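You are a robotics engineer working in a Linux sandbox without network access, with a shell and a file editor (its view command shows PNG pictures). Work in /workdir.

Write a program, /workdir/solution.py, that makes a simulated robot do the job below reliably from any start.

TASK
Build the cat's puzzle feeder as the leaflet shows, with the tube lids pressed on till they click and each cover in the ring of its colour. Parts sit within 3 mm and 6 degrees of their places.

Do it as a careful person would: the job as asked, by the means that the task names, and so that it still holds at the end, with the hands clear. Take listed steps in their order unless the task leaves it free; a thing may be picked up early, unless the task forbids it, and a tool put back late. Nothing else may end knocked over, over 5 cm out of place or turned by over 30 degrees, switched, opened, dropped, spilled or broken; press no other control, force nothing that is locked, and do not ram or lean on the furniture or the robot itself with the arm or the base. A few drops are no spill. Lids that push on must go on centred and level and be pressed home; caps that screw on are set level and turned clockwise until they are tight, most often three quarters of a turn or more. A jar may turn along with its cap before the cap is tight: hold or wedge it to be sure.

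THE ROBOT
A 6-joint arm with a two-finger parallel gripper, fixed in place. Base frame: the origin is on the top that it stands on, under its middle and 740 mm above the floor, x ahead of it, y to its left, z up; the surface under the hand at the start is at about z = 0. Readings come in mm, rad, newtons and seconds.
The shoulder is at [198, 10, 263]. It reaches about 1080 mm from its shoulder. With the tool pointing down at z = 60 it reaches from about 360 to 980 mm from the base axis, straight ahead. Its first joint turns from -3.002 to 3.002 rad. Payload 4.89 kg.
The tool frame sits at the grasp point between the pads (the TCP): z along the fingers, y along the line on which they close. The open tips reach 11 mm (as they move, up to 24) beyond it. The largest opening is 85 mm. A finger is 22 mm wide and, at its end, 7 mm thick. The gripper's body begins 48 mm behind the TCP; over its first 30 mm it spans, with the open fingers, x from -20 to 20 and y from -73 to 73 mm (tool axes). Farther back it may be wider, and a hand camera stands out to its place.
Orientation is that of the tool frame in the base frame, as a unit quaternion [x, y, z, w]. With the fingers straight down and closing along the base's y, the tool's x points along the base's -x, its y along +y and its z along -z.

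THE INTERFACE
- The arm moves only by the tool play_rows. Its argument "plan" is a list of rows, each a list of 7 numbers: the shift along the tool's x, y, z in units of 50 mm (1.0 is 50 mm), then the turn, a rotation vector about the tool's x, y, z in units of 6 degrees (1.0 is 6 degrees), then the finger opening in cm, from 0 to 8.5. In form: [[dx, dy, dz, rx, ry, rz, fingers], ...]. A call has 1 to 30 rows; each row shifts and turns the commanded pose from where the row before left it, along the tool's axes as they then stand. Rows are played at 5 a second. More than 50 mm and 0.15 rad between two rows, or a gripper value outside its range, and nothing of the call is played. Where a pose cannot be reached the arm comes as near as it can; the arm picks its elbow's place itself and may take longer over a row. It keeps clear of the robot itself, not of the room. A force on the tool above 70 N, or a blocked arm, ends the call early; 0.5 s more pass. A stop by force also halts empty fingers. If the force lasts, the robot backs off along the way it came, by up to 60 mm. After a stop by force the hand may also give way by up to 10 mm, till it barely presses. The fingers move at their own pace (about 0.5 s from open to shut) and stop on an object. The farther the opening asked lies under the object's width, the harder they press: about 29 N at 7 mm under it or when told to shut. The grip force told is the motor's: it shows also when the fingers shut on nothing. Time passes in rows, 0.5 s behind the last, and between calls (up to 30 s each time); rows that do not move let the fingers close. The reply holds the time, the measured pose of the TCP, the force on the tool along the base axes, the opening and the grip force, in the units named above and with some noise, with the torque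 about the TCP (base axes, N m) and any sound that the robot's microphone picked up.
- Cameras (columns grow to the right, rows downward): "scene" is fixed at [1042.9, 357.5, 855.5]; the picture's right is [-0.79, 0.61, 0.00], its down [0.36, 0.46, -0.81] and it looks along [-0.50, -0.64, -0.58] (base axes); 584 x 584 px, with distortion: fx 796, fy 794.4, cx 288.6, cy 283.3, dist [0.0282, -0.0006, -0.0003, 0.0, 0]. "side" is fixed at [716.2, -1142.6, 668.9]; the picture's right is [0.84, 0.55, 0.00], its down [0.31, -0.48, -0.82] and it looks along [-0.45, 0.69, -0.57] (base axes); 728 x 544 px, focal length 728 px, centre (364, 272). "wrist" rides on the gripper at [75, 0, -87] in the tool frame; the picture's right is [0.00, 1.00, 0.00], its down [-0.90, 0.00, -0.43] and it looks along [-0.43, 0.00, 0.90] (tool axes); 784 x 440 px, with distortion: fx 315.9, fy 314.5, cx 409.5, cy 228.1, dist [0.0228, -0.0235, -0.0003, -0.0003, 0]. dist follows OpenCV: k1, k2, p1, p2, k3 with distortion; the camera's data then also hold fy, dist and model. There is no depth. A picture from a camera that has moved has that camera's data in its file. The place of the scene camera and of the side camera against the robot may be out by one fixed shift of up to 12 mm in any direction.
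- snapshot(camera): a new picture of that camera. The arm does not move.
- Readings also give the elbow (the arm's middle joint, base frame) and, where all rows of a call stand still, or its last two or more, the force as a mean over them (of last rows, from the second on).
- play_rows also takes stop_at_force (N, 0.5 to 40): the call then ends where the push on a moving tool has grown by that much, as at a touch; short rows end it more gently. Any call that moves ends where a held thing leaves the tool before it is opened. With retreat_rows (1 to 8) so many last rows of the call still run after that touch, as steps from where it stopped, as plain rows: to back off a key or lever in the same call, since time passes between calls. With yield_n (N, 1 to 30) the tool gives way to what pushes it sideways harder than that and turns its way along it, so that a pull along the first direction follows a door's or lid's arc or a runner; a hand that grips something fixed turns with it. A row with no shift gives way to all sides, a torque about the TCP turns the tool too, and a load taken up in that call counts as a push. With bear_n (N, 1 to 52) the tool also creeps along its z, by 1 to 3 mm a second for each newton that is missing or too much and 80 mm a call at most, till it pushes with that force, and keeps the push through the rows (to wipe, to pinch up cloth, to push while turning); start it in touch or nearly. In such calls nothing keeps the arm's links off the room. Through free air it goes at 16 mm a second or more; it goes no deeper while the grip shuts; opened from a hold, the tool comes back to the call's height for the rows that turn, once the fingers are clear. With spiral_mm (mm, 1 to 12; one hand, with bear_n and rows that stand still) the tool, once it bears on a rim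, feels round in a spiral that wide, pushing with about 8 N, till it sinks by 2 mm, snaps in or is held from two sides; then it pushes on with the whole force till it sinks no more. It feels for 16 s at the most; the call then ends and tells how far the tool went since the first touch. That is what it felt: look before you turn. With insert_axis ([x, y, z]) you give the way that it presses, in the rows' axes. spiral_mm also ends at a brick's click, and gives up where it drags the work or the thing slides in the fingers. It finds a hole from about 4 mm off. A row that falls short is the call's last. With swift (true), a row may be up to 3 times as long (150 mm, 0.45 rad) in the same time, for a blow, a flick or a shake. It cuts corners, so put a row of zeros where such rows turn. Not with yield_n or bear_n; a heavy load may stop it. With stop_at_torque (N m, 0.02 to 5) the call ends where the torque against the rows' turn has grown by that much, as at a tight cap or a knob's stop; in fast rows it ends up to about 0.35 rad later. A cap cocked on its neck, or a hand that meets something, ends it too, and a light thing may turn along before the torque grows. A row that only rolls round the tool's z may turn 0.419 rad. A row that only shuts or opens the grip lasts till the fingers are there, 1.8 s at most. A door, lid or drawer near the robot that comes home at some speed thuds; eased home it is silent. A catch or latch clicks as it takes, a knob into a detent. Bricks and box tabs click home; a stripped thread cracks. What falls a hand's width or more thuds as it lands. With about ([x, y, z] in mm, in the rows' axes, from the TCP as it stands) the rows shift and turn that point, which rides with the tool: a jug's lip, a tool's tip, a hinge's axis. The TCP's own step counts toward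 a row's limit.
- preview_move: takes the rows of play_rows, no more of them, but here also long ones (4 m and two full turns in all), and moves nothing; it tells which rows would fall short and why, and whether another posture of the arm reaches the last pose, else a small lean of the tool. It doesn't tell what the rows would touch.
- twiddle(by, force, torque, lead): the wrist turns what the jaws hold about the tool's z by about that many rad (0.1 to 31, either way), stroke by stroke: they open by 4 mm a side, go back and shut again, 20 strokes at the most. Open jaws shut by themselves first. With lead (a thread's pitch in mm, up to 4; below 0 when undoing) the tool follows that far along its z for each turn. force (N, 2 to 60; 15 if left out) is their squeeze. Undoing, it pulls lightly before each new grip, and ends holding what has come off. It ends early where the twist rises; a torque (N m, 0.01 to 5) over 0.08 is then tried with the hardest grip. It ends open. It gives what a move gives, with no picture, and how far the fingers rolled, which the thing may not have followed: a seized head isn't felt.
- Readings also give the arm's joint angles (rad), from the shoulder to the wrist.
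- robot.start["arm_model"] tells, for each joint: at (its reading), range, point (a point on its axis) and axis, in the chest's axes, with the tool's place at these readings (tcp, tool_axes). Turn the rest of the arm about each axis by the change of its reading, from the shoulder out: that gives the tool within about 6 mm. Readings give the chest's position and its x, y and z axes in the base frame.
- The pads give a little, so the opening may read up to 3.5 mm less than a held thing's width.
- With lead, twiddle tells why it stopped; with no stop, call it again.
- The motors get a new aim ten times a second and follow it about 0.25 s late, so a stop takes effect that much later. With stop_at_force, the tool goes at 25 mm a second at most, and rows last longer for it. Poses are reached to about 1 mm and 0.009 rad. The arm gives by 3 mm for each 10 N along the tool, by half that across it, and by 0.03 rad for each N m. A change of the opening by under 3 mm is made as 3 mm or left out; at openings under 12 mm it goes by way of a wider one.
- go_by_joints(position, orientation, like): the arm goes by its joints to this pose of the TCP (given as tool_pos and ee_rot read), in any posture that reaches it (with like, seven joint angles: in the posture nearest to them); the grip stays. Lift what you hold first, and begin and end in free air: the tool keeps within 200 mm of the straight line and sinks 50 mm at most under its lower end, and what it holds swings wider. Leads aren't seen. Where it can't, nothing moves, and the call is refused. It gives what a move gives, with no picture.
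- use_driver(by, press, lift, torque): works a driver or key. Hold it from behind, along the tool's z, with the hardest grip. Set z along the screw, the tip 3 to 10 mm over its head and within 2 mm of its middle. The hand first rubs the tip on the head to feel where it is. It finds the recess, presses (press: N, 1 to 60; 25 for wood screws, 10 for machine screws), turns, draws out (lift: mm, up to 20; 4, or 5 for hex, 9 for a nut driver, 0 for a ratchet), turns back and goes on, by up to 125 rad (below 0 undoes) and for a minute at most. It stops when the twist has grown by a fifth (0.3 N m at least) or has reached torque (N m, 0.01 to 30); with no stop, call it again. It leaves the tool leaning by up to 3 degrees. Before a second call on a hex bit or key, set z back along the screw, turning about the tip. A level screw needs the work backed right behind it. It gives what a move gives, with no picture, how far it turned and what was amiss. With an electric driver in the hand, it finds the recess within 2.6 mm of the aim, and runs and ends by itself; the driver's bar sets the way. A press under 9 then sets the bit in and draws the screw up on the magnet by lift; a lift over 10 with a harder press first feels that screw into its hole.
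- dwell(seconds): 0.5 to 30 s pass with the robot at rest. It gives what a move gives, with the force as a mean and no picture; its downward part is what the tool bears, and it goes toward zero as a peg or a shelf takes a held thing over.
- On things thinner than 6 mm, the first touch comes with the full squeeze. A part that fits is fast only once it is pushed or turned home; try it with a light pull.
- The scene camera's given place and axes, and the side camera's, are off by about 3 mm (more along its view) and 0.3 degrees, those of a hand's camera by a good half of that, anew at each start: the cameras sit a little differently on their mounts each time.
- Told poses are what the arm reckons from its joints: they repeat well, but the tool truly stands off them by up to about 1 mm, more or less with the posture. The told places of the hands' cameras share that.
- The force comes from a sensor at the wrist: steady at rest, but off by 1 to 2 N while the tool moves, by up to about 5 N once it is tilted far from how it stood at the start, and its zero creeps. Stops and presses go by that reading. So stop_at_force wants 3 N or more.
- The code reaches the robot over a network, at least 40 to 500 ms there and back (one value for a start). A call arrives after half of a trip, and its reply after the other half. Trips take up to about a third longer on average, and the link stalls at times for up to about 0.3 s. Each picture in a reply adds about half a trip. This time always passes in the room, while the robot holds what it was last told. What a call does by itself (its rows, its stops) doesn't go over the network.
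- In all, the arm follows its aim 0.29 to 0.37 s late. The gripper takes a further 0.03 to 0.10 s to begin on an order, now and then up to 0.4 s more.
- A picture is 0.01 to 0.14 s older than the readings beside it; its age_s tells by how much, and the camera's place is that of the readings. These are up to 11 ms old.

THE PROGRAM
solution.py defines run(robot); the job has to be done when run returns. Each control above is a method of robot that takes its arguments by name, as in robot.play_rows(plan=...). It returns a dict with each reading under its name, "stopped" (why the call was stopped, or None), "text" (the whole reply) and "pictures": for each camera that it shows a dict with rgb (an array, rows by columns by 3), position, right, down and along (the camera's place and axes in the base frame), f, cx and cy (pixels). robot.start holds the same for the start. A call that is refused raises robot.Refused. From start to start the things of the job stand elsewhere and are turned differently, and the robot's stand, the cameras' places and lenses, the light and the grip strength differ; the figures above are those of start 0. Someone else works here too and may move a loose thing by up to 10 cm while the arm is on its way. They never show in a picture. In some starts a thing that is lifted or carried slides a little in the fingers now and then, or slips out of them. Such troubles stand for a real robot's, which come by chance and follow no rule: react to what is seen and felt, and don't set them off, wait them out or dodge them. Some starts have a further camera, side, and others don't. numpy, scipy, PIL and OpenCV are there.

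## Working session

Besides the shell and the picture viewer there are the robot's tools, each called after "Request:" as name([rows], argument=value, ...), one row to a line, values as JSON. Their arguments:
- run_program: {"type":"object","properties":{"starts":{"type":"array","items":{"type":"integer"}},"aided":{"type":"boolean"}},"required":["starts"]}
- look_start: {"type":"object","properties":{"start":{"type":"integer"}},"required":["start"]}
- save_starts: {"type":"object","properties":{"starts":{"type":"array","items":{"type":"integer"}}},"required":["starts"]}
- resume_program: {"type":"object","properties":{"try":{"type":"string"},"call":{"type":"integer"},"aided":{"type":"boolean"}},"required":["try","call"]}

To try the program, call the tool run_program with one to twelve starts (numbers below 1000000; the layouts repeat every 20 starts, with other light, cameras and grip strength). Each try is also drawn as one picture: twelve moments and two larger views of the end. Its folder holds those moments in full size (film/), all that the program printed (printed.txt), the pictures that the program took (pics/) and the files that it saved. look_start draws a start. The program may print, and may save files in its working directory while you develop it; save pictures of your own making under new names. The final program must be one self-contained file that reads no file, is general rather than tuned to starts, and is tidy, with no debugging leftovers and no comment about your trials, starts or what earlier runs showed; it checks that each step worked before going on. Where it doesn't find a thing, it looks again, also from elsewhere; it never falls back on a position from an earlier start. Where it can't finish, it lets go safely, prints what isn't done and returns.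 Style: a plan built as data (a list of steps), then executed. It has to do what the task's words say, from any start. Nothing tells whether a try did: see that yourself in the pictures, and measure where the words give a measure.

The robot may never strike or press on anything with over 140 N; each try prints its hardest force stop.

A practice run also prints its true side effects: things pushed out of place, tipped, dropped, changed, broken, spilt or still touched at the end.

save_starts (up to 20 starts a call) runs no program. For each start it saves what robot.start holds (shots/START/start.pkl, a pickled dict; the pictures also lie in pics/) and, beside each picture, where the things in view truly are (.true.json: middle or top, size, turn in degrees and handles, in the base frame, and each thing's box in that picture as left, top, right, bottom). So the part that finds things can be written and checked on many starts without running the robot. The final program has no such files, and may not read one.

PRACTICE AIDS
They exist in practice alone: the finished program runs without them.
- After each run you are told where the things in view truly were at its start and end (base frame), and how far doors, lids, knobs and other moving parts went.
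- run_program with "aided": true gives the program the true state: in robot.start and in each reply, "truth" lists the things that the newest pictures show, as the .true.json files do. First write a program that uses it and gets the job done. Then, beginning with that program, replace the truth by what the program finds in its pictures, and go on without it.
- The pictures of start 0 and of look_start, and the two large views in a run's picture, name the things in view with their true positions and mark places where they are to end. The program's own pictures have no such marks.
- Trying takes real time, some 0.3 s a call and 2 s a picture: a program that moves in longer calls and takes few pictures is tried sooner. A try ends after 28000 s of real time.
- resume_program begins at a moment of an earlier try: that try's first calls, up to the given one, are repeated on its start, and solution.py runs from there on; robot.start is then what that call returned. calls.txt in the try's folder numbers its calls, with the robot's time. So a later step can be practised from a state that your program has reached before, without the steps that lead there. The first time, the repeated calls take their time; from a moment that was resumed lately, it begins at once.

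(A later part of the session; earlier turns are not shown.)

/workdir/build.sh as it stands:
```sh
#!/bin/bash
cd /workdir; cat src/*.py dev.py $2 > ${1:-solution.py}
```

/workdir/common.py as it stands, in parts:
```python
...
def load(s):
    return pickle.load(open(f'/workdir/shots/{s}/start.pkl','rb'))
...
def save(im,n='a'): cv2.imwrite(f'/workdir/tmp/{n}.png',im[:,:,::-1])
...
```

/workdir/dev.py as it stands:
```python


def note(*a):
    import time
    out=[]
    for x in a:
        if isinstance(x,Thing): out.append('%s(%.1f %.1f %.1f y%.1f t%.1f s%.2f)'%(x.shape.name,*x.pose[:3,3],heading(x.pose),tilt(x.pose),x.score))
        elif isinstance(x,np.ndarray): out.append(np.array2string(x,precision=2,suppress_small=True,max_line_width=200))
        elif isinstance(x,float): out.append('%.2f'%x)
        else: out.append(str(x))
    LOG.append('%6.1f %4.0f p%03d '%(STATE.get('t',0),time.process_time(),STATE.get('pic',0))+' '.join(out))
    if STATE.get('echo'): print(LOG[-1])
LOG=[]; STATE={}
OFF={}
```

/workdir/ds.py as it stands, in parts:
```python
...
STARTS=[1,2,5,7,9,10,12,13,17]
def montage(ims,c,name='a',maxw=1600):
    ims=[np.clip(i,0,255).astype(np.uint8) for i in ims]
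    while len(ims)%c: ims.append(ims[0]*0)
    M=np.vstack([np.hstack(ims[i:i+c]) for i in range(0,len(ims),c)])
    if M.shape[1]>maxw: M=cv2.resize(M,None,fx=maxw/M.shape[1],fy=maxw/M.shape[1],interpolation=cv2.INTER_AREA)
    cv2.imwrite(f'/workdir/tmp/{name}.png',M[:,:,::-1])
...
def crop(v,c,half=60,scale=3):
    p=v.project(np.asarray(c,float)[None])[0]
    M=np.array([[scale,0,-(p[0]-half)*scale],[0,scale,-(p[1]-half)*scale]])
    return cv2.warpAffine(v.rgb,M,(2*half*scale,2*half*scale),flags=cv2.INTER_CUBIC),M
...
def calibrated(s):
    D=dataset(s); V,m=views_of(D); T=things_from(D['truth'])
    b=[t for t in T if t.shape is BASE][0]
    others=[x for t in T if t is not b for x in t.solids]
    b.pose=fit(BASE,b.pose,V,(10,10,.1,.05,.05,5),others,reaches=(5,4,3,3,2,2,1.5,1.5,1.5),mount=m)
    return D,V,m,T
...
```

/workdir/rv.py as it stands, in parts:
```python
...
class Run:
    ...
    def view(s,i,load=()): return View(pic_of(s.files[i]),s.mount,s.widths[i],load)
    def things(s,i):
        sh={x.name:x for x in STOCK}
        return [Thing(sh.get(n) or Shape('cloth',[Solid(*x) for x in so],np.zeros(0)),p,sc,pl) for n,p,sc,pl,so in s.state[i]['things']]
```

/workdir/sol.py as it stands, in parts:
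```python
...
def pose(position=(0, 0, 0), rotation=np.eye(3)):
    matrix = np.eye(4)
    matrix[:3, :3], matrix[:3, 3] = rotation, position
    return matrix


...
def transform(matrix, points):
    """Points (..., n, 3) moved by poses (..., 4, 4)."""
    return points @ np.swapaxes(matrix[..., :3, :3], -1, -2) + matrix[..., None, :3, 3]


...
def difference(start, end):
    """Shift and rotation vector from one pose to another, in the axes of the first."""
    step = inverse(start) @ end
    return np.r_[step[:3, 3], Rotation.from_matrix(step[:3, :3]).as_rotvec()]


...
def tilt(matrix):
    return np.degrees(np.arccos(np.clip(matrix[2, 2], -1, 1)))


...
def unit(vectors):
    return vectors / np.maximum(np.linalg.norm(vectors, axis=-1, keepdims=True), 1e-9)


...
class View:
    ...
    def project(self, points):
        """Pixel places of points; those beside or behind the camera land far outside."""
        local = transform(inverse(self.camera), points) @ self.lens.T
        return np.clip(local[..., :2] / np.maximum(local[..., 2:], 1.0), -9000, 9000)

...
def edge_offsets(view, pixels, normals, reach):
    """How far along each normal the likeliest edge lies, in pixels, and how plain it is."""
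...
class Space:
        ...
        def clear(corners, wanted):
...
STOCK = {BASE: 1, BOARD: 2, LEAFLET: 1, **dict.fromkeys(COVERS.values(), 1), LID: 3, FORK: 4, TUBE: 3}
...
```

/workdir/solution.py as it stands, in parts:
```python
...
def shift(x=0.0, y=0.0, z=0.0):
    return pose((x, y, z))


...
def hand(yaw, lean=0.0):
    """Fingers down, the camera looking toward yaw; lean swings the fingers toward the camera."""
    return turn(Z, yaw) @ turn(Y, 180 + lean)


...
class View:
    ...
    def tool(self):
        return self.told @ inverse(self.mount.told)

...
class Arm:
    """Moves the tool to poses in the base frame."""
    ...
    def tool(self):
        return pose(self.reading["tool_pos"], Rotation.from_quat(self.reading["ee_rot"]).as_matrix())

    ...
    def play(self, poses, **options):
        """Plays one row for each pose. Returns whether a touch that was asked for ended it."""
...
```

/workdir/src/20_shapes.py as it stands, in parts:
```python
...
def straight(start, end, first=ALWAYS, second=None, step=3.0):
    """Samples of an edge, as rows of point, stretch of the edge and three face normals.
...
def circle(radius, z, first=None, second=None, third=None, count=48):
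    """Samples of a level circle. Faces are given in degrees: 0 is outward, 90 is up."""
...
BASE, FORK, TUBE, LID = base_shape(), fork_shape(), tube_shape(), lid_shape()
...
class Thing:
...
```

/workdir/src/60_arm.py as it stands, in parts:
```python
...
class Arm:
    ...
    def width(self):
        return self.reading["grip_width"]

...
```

```bash
cd /workdir; ./build.sh sol.py; export OMP_NUM_THREADS=1 OPENBLAS_NUM_THREADS=1; python -c "
from rv import *
r=Run(12,0); print(r.state[20]['truth'][:3])
"; grep -v "measure\|confirms\|found" runs/012_start1/log.txt | cut -c1-260 | tail -62
```

```text
[{'name': 'puzzle feeder base', 'centre': [348.0, -506.0, 12.0], 'size': [250.0, 160.0, 24.0], 'yaw': 90.0, 'tilt': 0, 'foot_top_z': [0.0, 24.0]}, {'name': 'bamboo fork', 'centre': [214.0, -865.0, 58.0], 'size': [16.0, 30.0, 115.0], 'yaw': -177.0, 'tilt': 0, 'foot_top_z': [0.0, 115.0]}, {'name': 'bamboo fork', 'centre': [305.0, -815.0, 64.0], 'size': [16.0, 30.0, 115.0], 'yaw': 90.0, 'tilt': 0, 'foot_top_z': [6.0, 121.0]}]
 239.7   49 p028 in hand 0.65 0.69 [ -3.69  -0.69 115.03] change [-1.04 -0.    0.04] [-0.09  0.03  0.04]
 243.6   49 p028 insert fork 2 before [-0.96  0.33 20.72] after [-0.96  0.53 16.92]  [0.5 0.2 0.8]
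 261.1   49 p028 feel None [-0.66  0.93 -1.1 ] [-0.3 -1.3  9.1]  ['elbow: [118.1, -213.9, 626.2]', "joints allow a turn about the tool's z of: [1.047, -4.887]", 'the tool went since the first touch: [0.1, 0.7, -1.0]']
 262.3   49 p028 after feel [0.1 0.  0. ] [-0.4 -1.3  8.6]
 262.3   49 p028 felt [-0.56  0.93 15.82]
 265.0   50 p029 in hand 0.63 0.68 [  0.58  -0.29 113.74] change [ 4.27  0.4  -1.29] [-2.18  0.24  0.26]
 268.8   50 p029 insert fork 2 before [ 0.33  0.84 20.21] after [ 0.43  1.04 17.41]  [0.5 0.2 1.1]
 281.3   50 p029 after feel [-0.1  0.   0. ] [ 1.1 -0.2  0.5]
 281.3   50 p029 felt [-2.57  0.24 -0.89]
 289.7   50 p031 in place fork 2 [-0.06 -0.33  0.42] 0.00 -0.72
 289.7   50 p031 STEP fork 3 1
 298.8   51 p033 grip fork(211.0 -854.0 0.2 y169.1 t0.0 s0.75) lean 0.00 rel 0.00 hold [  0.    -0.   111.94]
 306.2   51 p033 closed 16.00 [ 0.07 -0.18 -0.43]
 308.2   52 p034 in hand 0.59 0.59 [ -1.66  -0.19 112.75] change [-1.28 -0.19  0.38] [-0.02  0.02  0.04]
 315.9   52 p035 in hand 0.69 0.69 [ -1.33  -0.13 112.44] change [ 0.33  0.06 -0.31] [-0.   -0.02 -0.02]
 318.5   52 p036 in hand 0.73 0.73 [ -1.25  -0.18 112.33] change [ 0.08 -0.05 -0.11] [ 0.02 -0.02 -0.03]
 322.5   52 p036 insert fork 3 before [ 0.08  0.76 24.06] after [-0.22  0.46 18.36]  [ 0.2 -0.1  0.9]
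 340.1   52 p036 feel None [-0.12  0.26 -1.6 ] [1.5 2.4 8.3]  ['elbow: [112.7, -178.0, 645.1]', "joints allow a turn about the tool's z of: [4.189, -1.745]", 'the tool went since the first touch: [-0.1, 0.3, -1.4]']
 341.3   52 p036 after feel [0.1 0.  0. ] [1.7 2.  7.6]
 341.3   52 p036 felt [-0.02  0.26 16.76]
 344.0   52 p037 in hand 0.64 0.70 [  0.13   0.44 111.76] change [ 1.38  0.62 -0.57] [-1.28  0.3   0.03]
 348.0   53 p037 insert fork 3 before [-0.69 -0.26 20.68] after [ 0.01  0.04 14.98]  [ 1.7  0.9 -0.7]
 367.6   53 p037 feel None [ -0.09  -0.26 -17.4 ] [-1.   0.8  8.1]  ['elbow: [114.9, -189.0, 640.1]', "joints allow a turn about the tool's z of: [4.189, -1.745]", 'the tool went since the first touch: [-0.1, -0.1, -1.7]']
 368.8   53 p037 after feel [0.3 0.2 0. ] [-1.   1.1  7.8]
 368.8   53 p037 felt [ 0.21 -0.06 -2.42]
 378.8   53 p039 in place fork 3 [-0.06 -0.19  0.6 ] 0.00 -0.28
 378.8   53 p039 STEP fork 4 1
 387.8   54 p041 grip fork(581.5 -829.0 0.4 y-8.0 t0.0 s0.78) lean 22.50 rel 22.50 hold [ 38.27   0.   104.33]
 395.2   54 p041 closed 16.00 [ 0.   0.8 -1.7]
 397.1   54 p042 in hand 0.71 0.71 [ 37.19  -1.08 106.27] change [-1.63 -1.08  0.45] [-0.05  0.32  0.66]
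 405.4   55 p043 in hand 0.77 0.77 [ 37.12  -1.03 106.55] change [-0.08  0.05  0.29] [ 0.01 -0.01 -0.01]
 407.9   55 p044 in hand 0.73 0.73 [ 37.1   -1.03 106.42] change [-0.02 -0.   -0.13] [-0.04  0.02  0.02]
 411.8   55 p044 insert fork 4 before [ 0.08 -0.22 23.43] after [ 0.18 -0.12 18.53]  [-0.8 -0.4  0.9]
 429.3   55 p044 feel None [ 1.98  0.48 -1.5 ] [-3.8  1.4  9. ]  ['elbow: [154.0, -173.9, 639.1]', "joints allow a turn about the tool's z of: [0.873, -5.236]", 'the tool went since the first touch: [1.8, 1.0, -1.7]']
 430.5   55 p044 after feel [ 0.1 -0.1  0. ] [-3.6  1.   8.8]
 430.5   55 p044 felt [ 2.08  0.38 17.03]
 433.1   55 p045 in hand 0.56 0.74 [ 43.83  -0.91 102.14] change [ 6.73  0.12 -4.28] [ 4.72 -0.07 -0.16]
 436.8   55 p045 insert fork 4 before [ 0.31 -0.17 20.41] after [ 0.31 -0.57 18.51]  [-0.8 -1.1  1. ]
 454.4   55 p045 feel None [-0.49  0.43 -1.9 ] [-3.9 -1.5  9.3]  ['elbow: [161.9, -179.9, 634.0]', "joints allow a turn about the tool's z of: [0.698, -5.236]", 'the tool went since the first touch: [-1.2, 1.0, -1.8]']
 455.6   55 p045 after feel [0.1 0.  0. ] [-3.3 -1.4  8.5]
 455.6   55 p045 felt [-0.39  0.43 16.61]
 458.3   55 p046 in hand 0.59 0.60 [ 44.29  -0.78 101.04] change [ 0.46  0.14 -1.1 ] [ 0.01 -0.13 -0.19]
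 462.1   56 p046 insert fork 4 before [ 0.24  0.41 21.26] after [ 0.44  0.11 17.36]  [-0.5 -1.1  0.9]
 479.7   56 p046 feel None [-1.66 -0.49 -1.8 ] [-0.4 -2.   7.6]  ['elbow: [160.9, -180.9, 634.1]', "joints allow a turn about the tool's z of: [0.873, -5.236]", 'the tool went since the first touch: [-2.3, -0.6, -1.7]']
 480.9   56 p046 after feel [-0.1 -0.2  0. ] [-0.5 -1.4  8.2]
 480.9   56 p046 felt [-1.76 -0.69 15.56]
 482.4   56 p046 TROUBLE fork 4 does not go in
 482.4   56 p046 STEP fork 4 2
 482.4   56 p047 in hand 0.63 0.66 [ 43.59  -0.76 100.14] change [-0.71  0.02 -0.9 ] [ 0.09 -0.02 -0.  ]
 487.2   56 p048 in hand 0.65 0.66 [41.5  -0.84 99.05] change [-2.09 -0.08 -1.09] [0.07 0.03 0.06]
 489.8   56 p048 TROUBLE the base is not where it was
 489.8   56 p048 STEP fork 4 3
 489.8   56 p049 in hand 0.57 0.58 [45.19 -0.79 98.47] change [ 3.69  0.05 -0.58] [ 0.06 -0.01  0.01]
 493.4   56 p050 in hand 0.64 0.66 [43.18 -0.75 97.51] change [-2.01  0.04 -0.96] [ 0.07 -0.01 -0.02]
 495.9   57 p050 TROUBLE the base is not where it was
 495.9   57 p050 STEP fork 4 4
 495.9   57 p051 in hand 0.57 0.58 [46.23 -0.73 97.42] change [ 3.05  0.02 -0.09] [ 0.02 -0.04 -0.05]
 499.5   57 p052 in hand 0.64 0.65 [43.93 -0.68 96.82] change [-2.3   0.05 -0.6 ] [ 0.06 -0.02 -0.04]
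 502.0   57 p052 TROUBLE the base is not where it was
 502.0   57 p052 STEP fork 4 5
 502.0   57 p052 ABORT
 502.0   57 p052 END
```

```bash
cd /workdir; export OMP_NUM_THREADS=1 OPENBLAS_NUM_THREADS=1; cat > t12.py <<'EOF'
from rv import *
import sys
r=Run(int(sys.argv[1]),int(sys.argv[2])); sh={x.name:x for x in STOCK}
for i,s in enumerate(r.state):
    if not s or not s['truth'] or i<16: continue
    T=r.things(i); b=[t for t in T if t.shape is BASE][0]
    tb=[t for t in s['truth'] if 'base' in t['name']]
    line='p%03d'%i
    if tb: line+=' base est-true %s'%(b.middle-tb[0]['centre'])
    if s['hold']:
        n,h=s['hold']; th=Thing(sh[n],s['tool']@h)
        t=min(s['truth'],key=lambda t:np.linalg.norm(th.middle-t['centre']))
        d=th.middle-t['centre']
        line+=' %s est-true %s tool %s tilt %s/%.1f'%(n,d,s['tool'][:3,:3].T@d,t.get('tilt'),tilt(th.pose))
        print(line)
EOF
python t12.py 12 1; python t12.py 12 0
```

```text
p018 base est-true [1.33 0.42 0.01] fork est-true [ 1.74 -0.33  0.27] tool [ 1.74  0.33 -0.27] tilt 0/0.0
p019 base est-true [1.33 0.42 0.01] fork est-true [ 0.02  0.74 -0.6 ] tool [-0.03 -0.74  0.6 ] tilt 0/0.2
p020 base est-true [ 0.89  0.87 -0.29] fork est-true [-1.17  0.15 -0.22] tool [-1.18 -0.05  0.22] tilt 0/0.1
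p021 base est-true [ 0.95  0.75 -0.41] fork est-true [-1.7   0.62 -0.94] tool [-1.75 -0.48  0.93] tilt 1/0.4
p025 base est-true [ 1.01  0.63 -0.31] fork est-true [ 1.66 -0.58  0.14] tool [ 1.66  0.59 -0.14] tilt 0/0.0
p026 base est-true [ 1.01  0.63 -0.31] fork est-true [-0.69  1.22  2.31] tool [-0.78 -1.14 -2.32] tilt 1/0.2
p027 base est-true [ 1.08  0.6  -0.26] fork est-true [-0.43  0.36  0.51] tool [-0.45 -0.33 -0.51] tilt 1/0.3
p028 base est-true [ 1.16  0.49 -0.27] fork est-true [-1.57  0.27 -1.49] tool [-1.58 -0.18  1.49] tilt 1/0.2
p029 base est-true [ 1.16  0.43 -0.09] fork est-true [-2.54  1.48 -2.41] tool [-2.67 -1.21  2.43] tilt 2/0.7
p034 base est-true [ 1.21  0.43 -0.17] fork est-true [0.76 0.24 0.33] tool [ 0.38  0.69 -0.33] tilt 0/0.0
p035 base est-true [ 1.21  0.43 -0.17] fork est-true [1.57 0.54 0.05] tool [-1.52  0.66 -0.06] tilt 0/0.2
p036 base est-true [ 1.53  0.51 -0.16] fork est-true [ 0.85 -0.16 -0.14] tool [-0.86 -0.09  0.14] tilt 0/0.2
p037 base est-true [1.53 0.44 0.03] fork est-true [ 2.46 -0.45 -1.43] tool [-2.49 -0.28  1.42] tilt 1/0.1
p042 base est-true [ 1.79  0.54 -0.  ] fork est-true [1.58 0.89 0.7 ] tool [ 0.74  1.44 -1.07] tilt 0/0.0
p043 base est-true [ 1.79  0.54 -0.  ] fork est-true [-1.21  1.28  0.07] tool [-1.24 -1.18  0.42] tilt 1/0.4
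p044 base est-true [ 2.08  1.35 -0.41] fork est-true [-0.6   1.26 -0.37] tool [-0.51 -1.21  0.6 ] tilt 1/0.4
p045 base est-true [ 2.12  1.14 -0.46] fork est-true [-4.2   1.62 -1.18] tool [-3.56 -1.3   2.69] tilt 6/0.8
p046 base est-true [ 2.18  0.88 -0.41] fork est-true [-3.65  1.28 -0.73] tool [-3.01 -0.98  2.34] tilt 5/0.8
p047 base est-true [ 2.29  0.67 -0.31] fork est-true [-3.8   1.24 -1.7 ] tool [-2.67 -0.96  3.29] tilt 6/0.3
p048 base est-true [ 2.29  0.67 -0.31] fork est-true [-4.21  1.77 -0.96] tool [-3.4  -1.47  2.85] tilt 6/0.3
p049 base est-true [ 2.29  0.67 -0.31] fork est-true [-5.82  0.93  1.17] tool [-5.75 -0.51  1.67] tilt 6/0.5
p050 base est-true [ 2.29  0.67 -0.31] fork est-true [-2.59  1.21  0.1 ] tool [-2.42 -1.01  1.14] tilt 6/0.1
p051 base est-true [ 2.29  0.67 -0.31] fork est-true [-3.89  0.71  1.69] tool [-4.26 -0.41  0.33] tilt 6/0.1
p052 base est-true [ 2.29  0.67 -0.31] fork est-true [-1.08  0.81  0.25] tool [-1.12 -0.73  0.3 ] tilt 6/0.1
p018 base est-true [-0.75 -0.57 -0.02] fork est-true [-0.6   0.24 -0.47] tool [-0.6  -0.24  0.47] tilt 0/0.0
p019 base est-true [-0.75 -0.57 -0.02] fork est-true [0.04 0.97 0.52] tool [ 0.05 -0.97 -0.52] tilt 0/0.2
p020 base est-true [-0.88 -0.45 -0.45] fork est-true [-0.28  0.56 -0.18] tool [-0.28 -0.56  0.18] tilt 0/0.1
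p025 base est-true [ 0.04 -0.16 -0.23] fork est-true [-0.21  0.15 -1.22] tool [-0.2  -0.16  1.22] tilt 0/0.0
p026 base est-true [ 0.04 -0.16 -0.23] fork est-true [ 0.37  0.08 -0.74] tool [ 0.38 -0.06  0.74] tilt 0/0.5
p027 base est-true [-0.14 -0.18 -0.35] fork est-true [ 0.09  0.33 -0.39] tool [ 0.1  -0.33  0.39] tilt 0/0.5
p032 base est-true [-0.1  -0.12 -0.66] fork est-true [-0.37  0.02 -0.71] tool [-0.37 -0.02  0.71] tilt 0/0.0
p033 base est-true [-0.1  -0.12 -0.66] fork est-true [ 0.15  0.51 -0.48] tool [ 0.16 -0.51  0.48] tilt 0/0.0
p034 base est-true [ 0.05 -0.31 -0.41] fork est-true [-0.14  0.06 -0.37] tool [-0.14 -0.06  0.37] tilt 0/0.1
p035 base est-true [ 0.17 -0.32 -0.31] fork est-true [ 1.04 -0.06 -2.41] tool [1.04 0.06 2.41] tilt 1/0.5
p036 base est-true [ 0.2  -0.32 -0.29] fork est-true [ 2.48  0.56 -3.36] tool [ 2.39 -0.57  3.42] tilt 3/0.5
p041 base est-true [ 0.16 -0.38 -0.54] fork est-true [-0.21 -1.   -0.98] tool [-0.98 -0.27  0.98] tilt 0/0.0
p042 base est-true [ 0.16 -0.38 -0.54] fork est-true [ 0.26 -0.7  -0.21] tool [-0.25 -0.7   0.21] tilt 0/0.3
p043 base est-true [ 0.09 -0.59 -0.09] fork est-true [-0.59 -0.08  0.27] tool [ 0.59 -0.07 -0.27] tilt 0/0.3
p048 base est-true [ 0.13 -0.42  0.13] tube est-true [-0.38 -1.11 -0.61] tool [-1.11 -0.38  0.61] tilt 0/0.0
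p049 base est-true [ 0.13 -0.42  0.13] tube est-true [-1.18  1.14  0.28] tool [ 1.15 -1.16 -0.3 ] tilt 1/0.4
p050 base est-true [-0.06 -0.47 -0.44] tube est-true [-0.94  1.04 -0.3 ] tool [ 1.05 -0.94  0.28] tilt 0/0.3
p055 base est-true [ 0.01 -0.38 -0.62] tube est-true [-0.08 -0.89  0.15] tool [-0.89 -0.08 -0.15] tilt 0/0.0
p056 base est-true [ 0.01 -0.38 -0.62] tube est-true [-0.63  0.71 -0.2 ] tool [ 0.72 -0.62  0.19] tilt 0/0.3
p057 base est-true [-0.07 -0.36 -0.58] tube est-true [-0.8   0.88 -0.06] tool [ 0.89 -0.78  0.05] tilt 0/0.2
p062 base est-true [ 0.04 -0.42 -0.5 ] tube est-true [ 0.35 -0.75 -0.5 ] tool [-0.75  0.35  0.5 ] tilt 0/0.0
p063 base est-true [ 0.04 -0.42 -0.5 ] tube est-true [-0.84  0.41  0.5 ] tool [ 0.42 -0.83 -0.51] tilt 0/0.2
p064 base est-true [ 0.17 -0.5  -0.37] tube est-true [-0.77  0.2  -0.33] tool [ 0.21 -0.77  0.32] tilt 0/0.2
p065 base est-true [ 0.18 -0.33 -0.17] tube est-true [-0.31  0.99  0.38] tool [ 0.99 -0.29 -0.38] tilt 1/0.4
p070 base est-true [-0.11 -0.49 -0.43] lid est-true [-0.87 -0.33 -0.12] tool [-0.72 -0.59  0.12] tilt 0/0.0
p071 base est-true [-0.11 -0.49 -0.43] lid est-true [-0.5   0.29  0.43] tool [ 0.3  -0.49 -0.43] tilt 0/0.1
p072 base est-true [-0.11 -0.49 -0.43] lid est-true [-0.34  0.68  0.47] tool [ 0.69 -0.33 -0.47] tilt 0/0.2
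p075 base est-true [-1.11 -0.49 -0.43] lid est-true [-0.46  0.15 -1.11] tool [0.46 0.16 1.11] tilt 0/0.0
p076 base est-true [-1.11 -0.49 -0.43] lid est-true [-0.76  0.49 -0.79] tool [ 0.49 -0.75  0.8 ] tilt 0/0.2
p077 base est-true [-1.11 -0.49 -0.43] lid est-true [-0.76  0.69  0.05] tool [ 0.69 -0.75 -0.05] tilt 0/0.2
p082 base est-true [-0.77 -0.81 -0.43] lid est-true [ 0.45 -1.71 -0.99] tool [ 1.3  -0.17  1.55] tilt 26/22.1
p083 base est-true [-0.77 -0.81 -0.43] lid est-true [-0.16 -0.59 -1.39] tool [0.57 0.16 1.4 ] tilt 5/0.5
p084 base est-true [-0.77 -0.81 -0.43] lid est-true [-0.05  0.18 -0.82] tool [-0.19  0.05  0.82] tilt 5/0.2
p087 base est-true [ 0.23 -0.81 -0.43] green cover est-true [ 0.38  0.44 -0.32] tool [-0.46  0.45  0.16] tilt 0/0.0
```

```bash
cd /workdir; export OMP_NUM_THREADS=1 OPENBLAS_NUM_THREADS=1; cat > t13.py <<'EOF'
from rv import *
r=Run(12,1); ims=[]
for i in (5,12):
  v=r.view(i)
  for sy in (-1,1):
    c=transform(v.tool,np.array([[0,46*sy,-8.]]))[0]
    im,M=crop(v,c,60,6); im=255*(np.clip(im,0,255)/255)**0.6
    im=im.astype(np.uint8)
    for x in (-11,11):
      for y in (42.6,49.6):
        for z in (11,-26.5):
          p=v.project(transform(v.tool,np.array([[x,y*sy,z]])))[0]@M[:,:2].T+M[:,2]
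          cv2.circle(im,(int(p[0]),int(p[1])),3,(255,0,0) if y<45 else (0,255,0),-1)
    ims.append(im)
montage(ims,2); print(r.widths[:15])
for s in STARTS:
    D,V,m,T=calibrated(s); d=difference(pose(),m.error); print(s,d[:3],np.degrees(d[3:]),len(V))
EOF
python t13.py
```

```text
[85, 85.0, 85.0, 85.0, 85.0, 85.0, 85.0, 85.0, 85.0, 85.0, 85.0, 85.0, 85.0, 85.0, 85.0]
1 [-0.8   0.4   2.84] [-0.31  0.22 -0.16] 39
2 [-0.71  0.08  2.41] [-0.12  0.03  0.08] 39
5 [ 0.85  0.41 -2.41] [-0.2   0.03  0.05] 39
7 [-0.1  -1.92 -1.58] [-0.11 -0.01 -0.01] 38
9 [-1.73  0.5   1.24] [-0.11  0.09 -0.12] 39
10 [ 0.3   0.79 -4.59] [ 0.05 -0.02  0.09] 39
12 [ 0.55 -1.01 -0.35] [-0.05 -0.13  0.09] 39
13 [0.77 1.07 3.13] [ 0.    0.04 -0.07] 39
17 [0.53 0.58 0.53] [-0.23  0.24  0.11] 39
```

View /workdir/tmp/a.png

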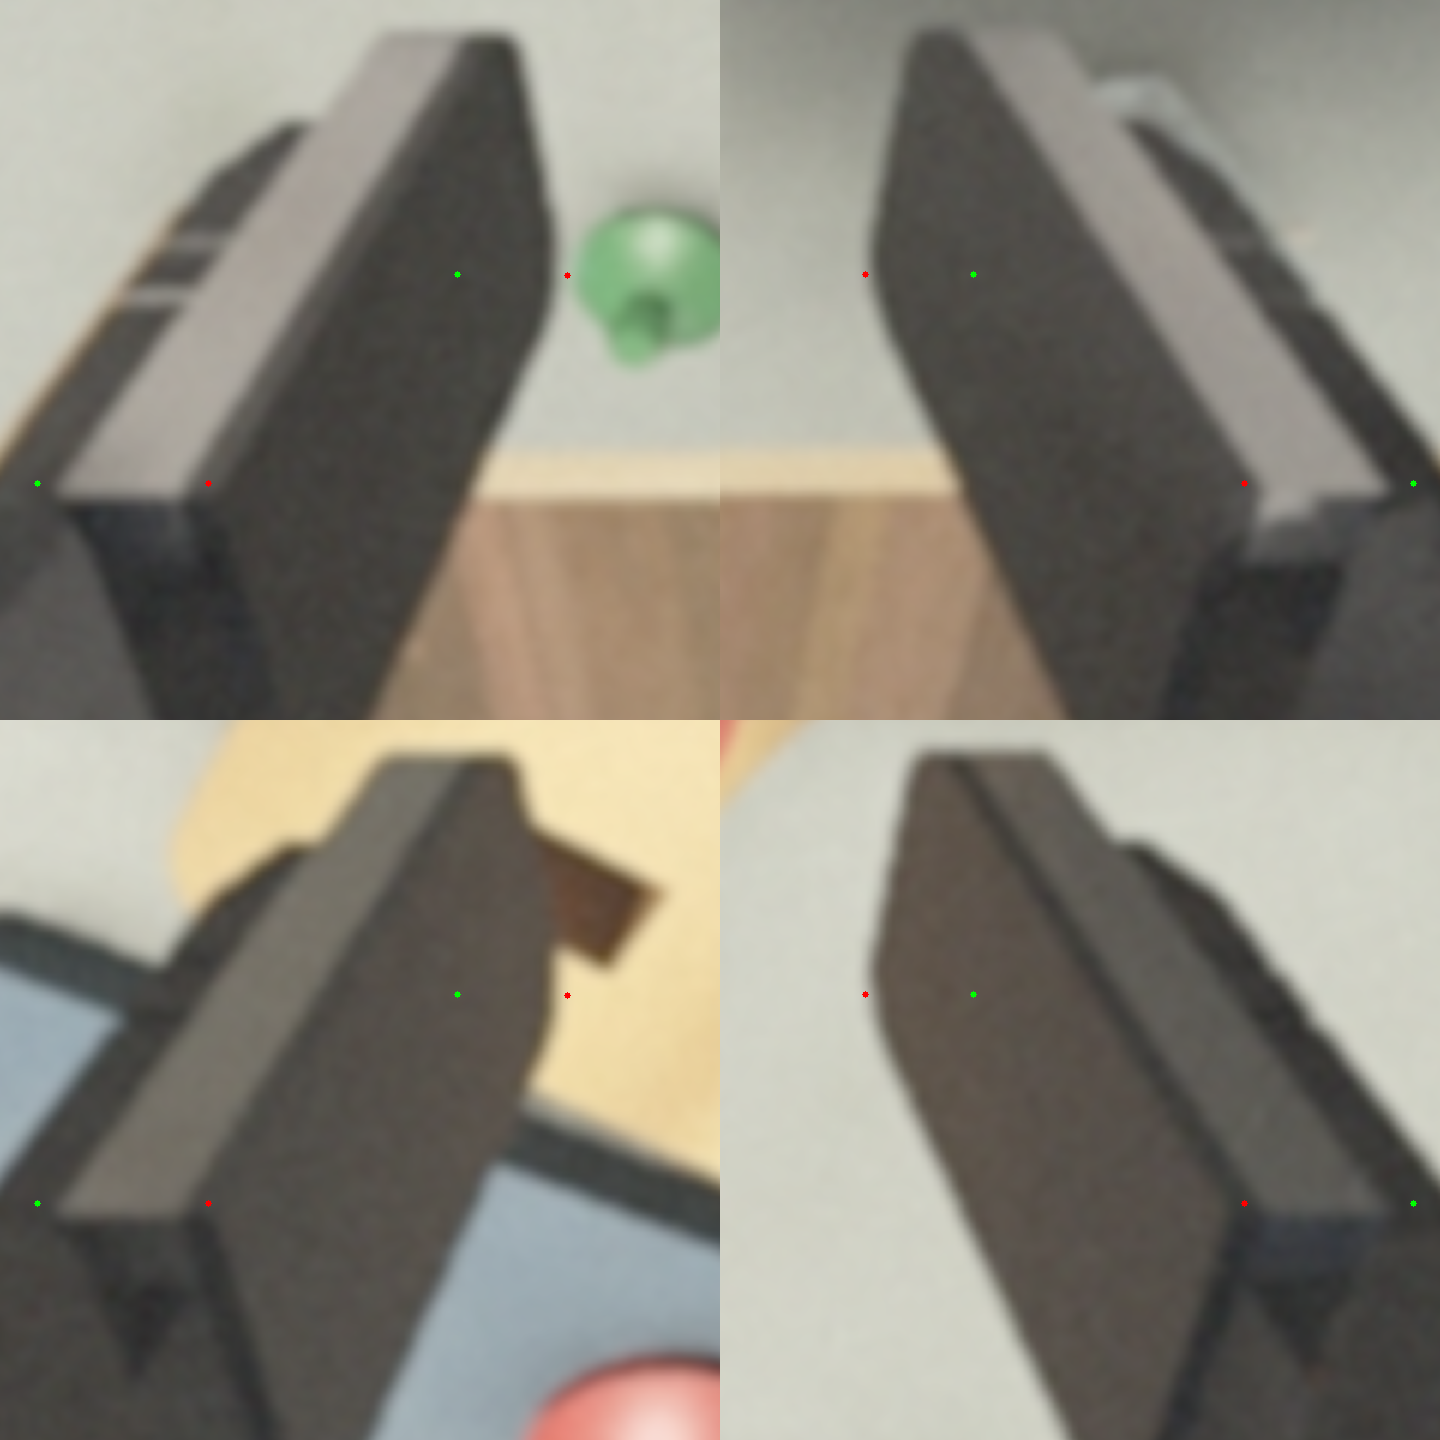

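```bash
cd /workdir; export OMP_NUM_THREADS=1 OPENBLAS_NUM_THREADS=1; cat > t14.py <<'EOF'
from rv import *
def lines(P):
    tip,far,gap=P
    E=[]
    for s in (-1,1):
        E.append([straight((far,s*gap,tip-5),(far,s*gap,tip-26),step=1.5), straight((7,s*gap,tip),(far+5,s*gap,tip),step=1.2), straight((11,s*(gap+.7),tip),(11,s*(gap+6),tip),step=.7), straight((11,s*(gap+6.5),tip-1),(11,s*(gap+6.5),tip-8),step=1)])
    return E
def offs(V):
    out=np.zeros((len(V),2,4))*np.nan
    for i,v in enumerate(V):
        v.clear[:]=1
        for a,side in enumerate(lines((9.6,-11,42.5))):
            for b,e in enumerate(side):
                p=v.project(transform(v.tool,e[:,0])); d=unit(p[-1]-p[0]); n=np.array([-d[1],d[0]])
                o,w=edge_offsets(v,p,np.tile(n,(len(p),1)),4)
                if (w>.5).mean()>.5: out[i,a,b]=np.median(o[w>.5])
    return out
for s in STARTS:
    D,V,m,T=calibrated(s); V=[v for v,l in zip(V,D['log']) if l['last']['grip_width']>84]
    o=offs(V); print(s,len(V),np.nanmedian(o,0).ravel(),np.nanmedian(np.abs(o-np.nanmedian(o,0)),0).ravel())
for s in (0,1):
    r=Run(12,s); o=offs([r.view(i) for i in range(1,16)]); print(s,np.nanmedian(o,0).ravel())
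EOF
python t14.py
```

```text
1 39 [-0.16 -1.15 -2.21 -1.33  0.9   1.9  -1.55  1.84] [0.06 0.09 1.83 0.14 0.07 0.1  0.91 0.13]
2 39 [ 3.5   1.13 -2.21  3.41  0.72  3.23  2.51  0.4 ] [0.07 0.07 0.06 0.1  0.06 0.08 0.1  0.08]
5 39 [ 0.13 -0.58 -4.82 -0.4   1.15  1.73  1.21  1.59] [0.04 0.06 0.01 0.1  0.05 0.07 3.46 0.1 ]
7 38 [ 2.42  0.6  -3.05  2.05  0.72  2.71  2.9   0.71] [0.06 0.07 0.1  0.08 0.09 0.11 0.09 0.18]
9 39 [ 1.73 -0.99 -1.72  1.98 -0.75  2.06  1.54 -1.17] [0.03 0.03 0.09 0.13 0.06 0.07 0.05 0.09]
10 39 [ 2.42 -0.84 -0.29  2.56 -0.36  2.66  0.69 -0.91] [0.04 0.07 0.09 0.08 0.07 0.05 0.05 0.09]
12 39 [-1.55 -3.02 -3.38 -1.41 -2.49 -0.94  3.53 -2.02] [0.06 0.04 0.17 0.12 0.06 0.06 0.16 0.07]
13 39 [ 2.75 -0.82 -0.83  2.68 -0.58  2.51  1.2  -0.88] [0.05 0.08 0.09 0.12 0.03 0.08 0.1  0.06]
17 39 [ 1.11 -0.2  -3.97  0.55  1.94  3.24  4.29  2.11] [0.05 0.06 0.08 0.07 0.03 0.08 0.09 0.05]
0 [ 2.26  0.31 -2.66  2.28 -0.08  2.19  1.89 -0.33]
1 [-0.26 -0.96 -3.96 -1.42  1.02  2.22  1.82  2.12]
```

```bash
cd /workdir; export OMP_NUM_THREADS=1 OPENBLAS_NUM_THREADS=1; grep -A60 "STEP green cover 1" runs/012_start0/log.txt | cut -c1-220; python -c "
from rv import *
r=Run(12,0)
montage([r.view(i).rgb for i in (86,87,88,90,91,92)],2)
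for i in range(85,96): print(i,[(t['centre'],t['tilt']) for t in r.state[i]['truth'] if 'green' in t['name']])
C=pickle.load(open(r.d+'/calls.pkl','rb'))
for c in C:
    if 765<c[3]['time_s']<780: print(c[3]['time_s'],len(c[1]['plan']),c[3]['tool_pos'],c[3]['grip_width'],c[3]['stopped'])
"
```

```text
 747.8   73 p084 STEP green cover 1
 761.6   74 p086 measure green cover(118.0 -774.7 -0.0 y-0.6 t0.0 s0.74) green cover(118.2 -774.4 -0.0 y-0.6 t0.0 s0.85) 2
 761.6   74 p086 confirms 0.92 1.00
 761.6   74 p086 grip green cover(118.2 -774.4 -0.0 y-0.6 t0.0 s0.85) lean 22.50 rel 22.50 hold [-12.25   0.    44.45]
 769.2   74 p086 closed 17.70 [-0.7  -0.69  0.07]
 771.1   74 p087 in hand 0.59 0.59 [-10.56  -0.46  44.86] change [ 0.96 -0.46  0.47] [-0.01 -0.01 -0.02]
 773.4   75 p087 STOPPED stopped in row 4: the held thing left the tool; the commanded pose is now the measured one [ 147.7 -777.2  154.9]
 773.4   75 p087 TROUBLE the part slipped out of the fingers
 794.2   75 p090 measure blue cover(202.8 -622.3 -0.5 y-0.4 t0.6 s0.76) blue cover(202.3 -622.1 -0.3 y-0.4 t0.0 s0.71) 3
 794.2   75 p090 STEP green cover 2
 805.0   76 p092 measure green cover(140.3 -777.6 109.4 y-0.4 t0.0 s0.85) green cover(126.2 -785.1 110.9 y-0.1 t0.0 s0.05) 2
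 824.8   77 p095 measure blue cover(202.3 -622.1 -0.3 y-0.4 t0.0 s0.71) blue cover(202.3 -622.4 0.0 y-0.4 t0.0 s0.74) 3
 824.8   77 p095 found green cover green cover(99.5 -765.4 -0.9 y-0.0 t0.7 s0.74)
 824.8   77 p095 TROUBLE the green cover was not where it had been seen
 824.8   77 p095 STEP green cover 3
 824.8   78 p095 ABORT
 824.8   78 p095 END
85 [([118.0, -774.0, 20.0], 0)]
86 [([118.0, -774.0, 20.0], 0)]
87 [([118.0, -775.0, 44.0], 0)]
88 [([100.0, -765.0, 20.0], 0)]
89 [([100.0, -765.0, 20.0], 0)]
90 [([100.0, -765.0, 20.0], 0)]
91 [([100.0, -765.0, 20.0], 0)]
92 [([100.0, -765.0, 20.0], 0)]
93 [([100.0, -765.0, 20.0], 0)]
94 [([100.0, -765.0, 20.0], 0)]
95 [([100.0, -765.0, 20.0], 0)]
765.3 2 [137.9, -774.3, 76.1] 30.0 None
767.9 8 [124.5, -774.7, 43.8] 30.0 None
769.2 1 [124.5, -775.2, 45.4] 17.7 None
771.1 5 [124.7, -774.6, 69.1] 17.7 None
773.4 28 [147.7, -777.2, 154.9] 8.1 stopped in row 4: the held thing left the tool; the commanded pose is now the measured one
774.7 2 [148.0, -777.2, 184.8] 8.1 None
779.3 18 [189.7, -709.1, 258.8] 8.1 None
```

View /workdir/tmp/a.png

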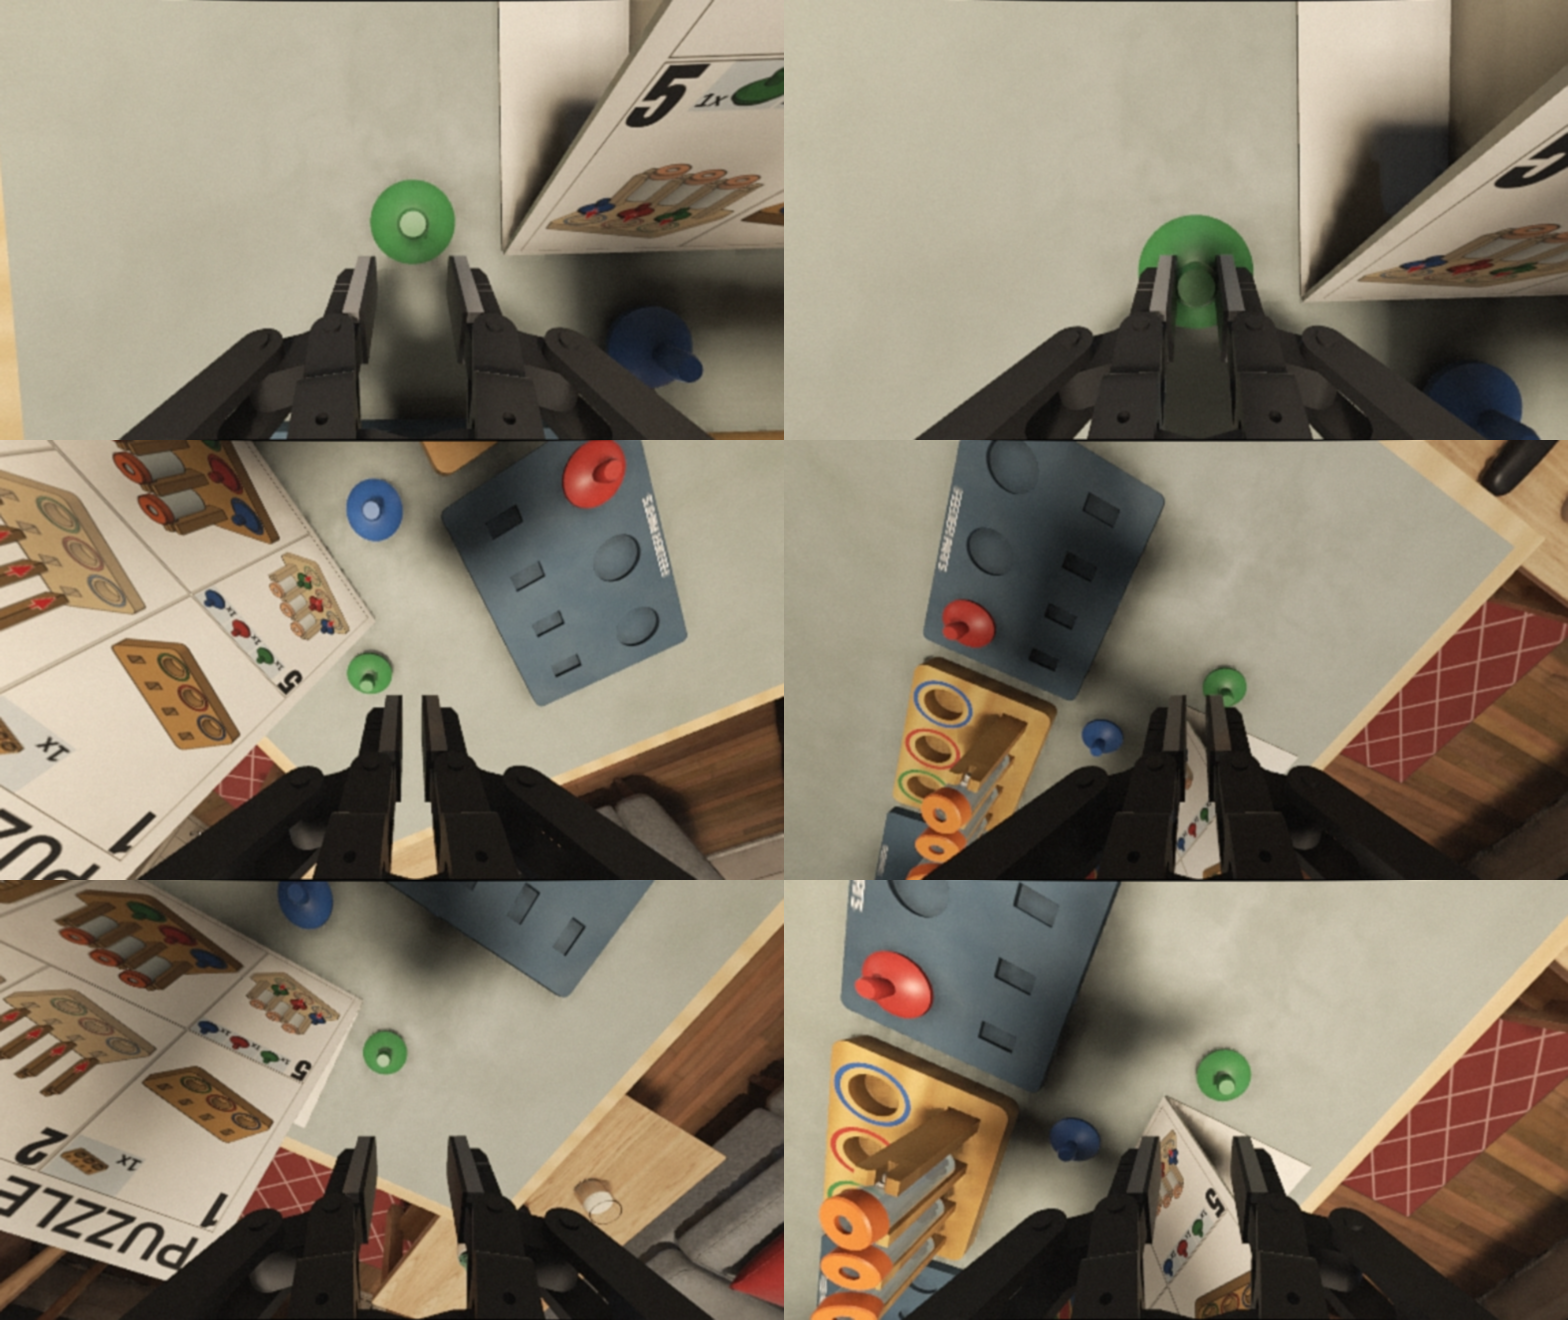

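```bash
cd /workdir; cat > x1.py <<'EOF'

def run(robot):
    arm=Arm(robot); out=[]; rng=np.random.default_rng(int(abs(robot.start['pictures']['scene']['position'][0])*10))
    def err(g): return (arm.tool[:3,3]-g[:3,3])[:2]
    arm.line(pose((330,-520,300))@hand(0),30)
    for trial in range(28):
        g=pose((330+rng.uniform(-30,60),-520+rng.uniform(-90,90),260))@hand(rng.uniform(-20,20),rng.choice([0,0,-20]))
        arm.line(shift(z=55)@g,30); arm.line(g,15)
        e0=err(g)
        g=shift(*rng.uniform(-1,1,2),-8)@g
        slow=trial//2%2; k=trial%2
        arm.line(g,1.6 if slow else 10); e1=err(g)
        a=shift(*(-k*e1))@g
        arm.play([shift(z=-1.5*i)@a for i in (1,2,3)],stop_at_force=4); e2=err(g)
        out.append((slow,k,*e0,*e1,*e2))
    np.save('out.npy',np.array(out))
EOF
./build.sh solution.py x1.py
```

```text
(no output)
```

Request:
run_program(starts=[0,3,4], aided=true)

```text
start 0: the program ran to its end; ended at 193 s after 113 calls; force stops 0; side effects: none; picture: runs/013_start0/film.png
truly, at the start (base frame, mm): puzzle feeder base middle [348.0, -506.0, 12.0], turned 90.0 degrees; bamboo fork middle [214.0, -865.0, 58.0], turned -177.0 degrees; bamboo fork middle [305.0, -815.0, 64.0], turned 90.0 degrees; bamboo fork middle [305.0, -755.0, 64.0], turned 90.0 degrees; bamboo fork middle [476.0, -652.0, 58.0], turned -85.0 degrees; treat tube middle [308.0, -292.0, 45.0], turned 90.0 degrees; treat tube middle [308.0, -204.0, 45.0], turned 90.0 degrees; treat tube middle [308.0, -116.0, 45.0], turned 90.0 degrees; blue well cover middle [203.0, -622.0, 20.0], turned -134.0 degrees; red well cover middle [389.0, -700.0, 26.0], turned 90.0 degrees; green well cover middle [118.0, -774.0, 20.0], turned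 -55.0 degrees; tube lid middle [527.0, -248.0, 7.0], turned 96.0 degrees; tube lid middle [433.0, -183.0, 19.0], turned -166.0 degrees; tube lid middle [410.0, -66.0, 15.0], turned -100.0 degrees; puzzle feeder leaflet middle [43.0, -506.0, 133.0], turned 91.0 degrees; feeder tube board middle [346.0, -204.0, 6.0], turned 90.0 degrees
truly, at the end (base frame, mm): puzzle feeder base middle [348.0, -506.0, 12.0], turned 90.0 degrees; bamboo fork middle [214.0, -865.0, 58.0], turned -177.0 degrees; bamboo fork middle [305.0, -815.0, 64.0], turned 90.0 degrees; bamboo fork middle [305.0, -755.0, 64.0], turned 90.0 degrees; bamboo fork middle [476.0, -652.0, 58.0], turned -85.0 degrees; treat tube middle [308.0, -292.0, 45.0], turned 90.0 degrees; treat tube middle [308.0, -204.0, 45.0], turned 90.0 degrees; treat tube middle [308.0, -116.0, 45.0], turned 90.0 degrees; blue well cover middle [203.0, -622.0, 20.0], turned -134.0 degrees; red well cover middle [389.0, -700.0, 26.0], turned 90.0 degrees; green well cover middle [118.0, -774.0, 20.0], turned -55.0 degrees; tube lid middle [527.0, -248.0, 7.0], turned 96.0 degrees; tube lid middle [433.0, -183.0, 19.0], turned -166.0 degrees; tube lid middle [410.0, -66.0, 15.0], turned -100.0 degrees; puzzle feeder leaflet middle [43.0, -506.0, 133.0], turned 91.0 degrees; feeder tube board middle [346.0, -204.0, 6.0], turned 90.0 degrees

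start 3: the program ran to its end; ended at 192 s after 113 calls; force stops 0; side effects: none; picture: runs/013_start3/film.png
truly, at the start (base frame, mm): puzzle feeder base middle [336.0, -499.0, 12.0], turned 94.0 degrees; bamboo fork middle [245.0, -825.0, 58.0], turned 1.0 degrees; bamboo fork middle [305.0, -815.0, 64.0], turned 90.0 degrees; bamboo fork middle [305.0, -755.0, 64.0], turned 90.0 degrees; bamboo fork middle [489.0, -556.0, 58.0], turned 94.0 degrees; treat tube middle [307.0, -303.0, 45.0], turned 90.0 degrees; treat tube middle [307.0, -215.0, 45.0], turned 90.0 degrees; treat tube middle [353.0, -36.0, 39.0], turned 174.0 degrees; blue well cover middle [133.0, -831.0, 20.0], turned -14.0 degrees; red well cover middle [389.0, -700.0, 26.0], turned 90.0 degrees; green well cover middle [524.0, -755.0, 20.0], turned 74.0 degrees; tube lid middle [474.0, -441.0, 7.0], turned 157.0 degrees; tube lid middle [555.0, -278.0, 7.0], turned -50.0 degrees; tube lid middle [483.0, 22.0, 7.0], turned -101.0 degrees; feeder tube board middle [345.0, -215.0, 6.0], turned 90.0 degrees
truly, at the end (base frame, mm): puzzle feeder base middle [336.0, -499.0, 12.0], turned 94.0 degrees; bamboo fork middle [245.0, -825.0, 58.0], turned 1.0 degrees; bamboo fork middle [305.0, -815.0, 64.0], turned 90.0 degrees; bamboo fork middle [305.0, -755.0, 64.0], turned 90.0 degrees; bamboo fork middle [489.0, -556.0, 58.0], turned 94.0 degrees; treat tube middle [307.0, -303.0, 45.0], turned 90.0 degrees; treat tube middle [307.0, -215.0, 45.0], turned 90.0 degrees; treat tube middle [353.0, -36.0, 39.0], turned 174.0 degrees; blue well cover middle [133.0, -831.0, 20.0], turned -14.0 degrees; red well cover middle [389.0, -700.0, 26.0], turned 90.0 degrees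; green well cover middle [524.0, -755.0, 20.0], turned 74.0 degrees; tube lid middle [474.0, -441.0, 7.0], turned 157.0 degrees; tube lid middle [555.0, -278.0, 7.0], turned -50.0 degrees; tube lid middle [483.0, 22.0, 7.0], turned -101.0 degrees; puzzle feeder leaflet middle [35.0, -539.0, 133.0], turned 87.0 degrees; feeder tube board middle [345.0, -215.0, 6.0], turned 90.0 degrees

start 4: the program ran to its end; ended at 182 s after 113 calls; force stops 0; side effects: none; picture: runs/013_start4/film.png
truly, at the start (base frame, mm): puzzle feeder base middle [325.0, -552.0, 12.0], turned 93.0 degrees; bamboo fork middle [145.0, -826.0, 58.0], turned 147.0 degrees; bamboo fork middle [319.0, -862.0, 64.0], turned 90.0 degrees; bamboo fork middle [319.0, -802.0, 64.0], turned 90.0 degrees; bamboo fork middle [227.0, -728.0, 58.0], turned -138.0 degrees; treat tube middle [307.0, -353.0, 45.0], turned 90.0 degrees; treat tube middle [307.0, -265.0, 45.0], turned 90.0 degrees; treat tube middle [192.0, -332.0, 39.0], turned -121.0 degrees; blue well cover middle [222.0, -853.0, 20.0], turned 105.0 degrees; red well cover middle [403.0, -746.0, 26.0], turned 90.0 degrees; green well cover middle [177.0, -990.0, 20.0], turned 109.0 degrees; tube lid middle [414.0, -224.0, 19.0], turned -60.0 degrees; tube lid middle [540.0, -268.0, 7.0], turned 57.0 degrees; tube lid middle [296.0, -195.0, 19.0], turned 17.0 degrees; feeder tube board middle [345.0, -265.0, 6.0], turned 90.0 degrees; teal t-shirt middle [293.0, 29.0, 34.0], its own corners (two of the hem, then the upper outer ends) [[293.0, 98.0, 2.0], [293.0, 41.0, 1.0], [199.0, 0.0, 1.0], [375.0, 88.0, 5.0]], the middle of its top edge [288.0, -62.0, 2.0], 21% lying open
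truly, at the end (base frame, mm): puzzle feeder base middle [325.0, -552.0, 12.0], turned 93.0 degrees; bamboo fork middle [145.0, -826.0, 58.0], turned 147.0 degrees; bamboo fork middle [319.0, -862.0, 64.0], turned 90.0 degrees; bamboo fork middle [319.0, -802.0, 64.0], turned 90.0 degrees; bamboo fork middle [227.0, -728.0, 58.0], turned -138.0 degrees; treat tube middle [307.0, -353.0, 45.0], turned 90.0 degrees; treat tube middle [307.0, -265.0, 45.0], turned 90.0 degrees; treat tube middle [192.0, -332.0, 39.0], turned -121.0 degrees; blue well cover middle [222.0, -853.0, 20.0], turned 105.0 degrees; red well cover middle [403.0, -746.0, 26.0], turned 90.0 degrees; green well cover middle [177.0, -990.0, 20.0], turned 109.0 degrees; tube lid middle [414.0, -224.0, 19.0], turned -60.0 degrees; tube lid middle [540.0, -268.0, 7.0], turned 57.0 degrees; tube lid middle [296.0, -195.0, 19.0], turned 17.0 degrees; feeder tube board middle [345.0, -265.0, 6.0], turned 90.0 degrees; puzzle feeder leaflet middle [45.0, -562.0, 133.0], turned 90.0 degrees
```

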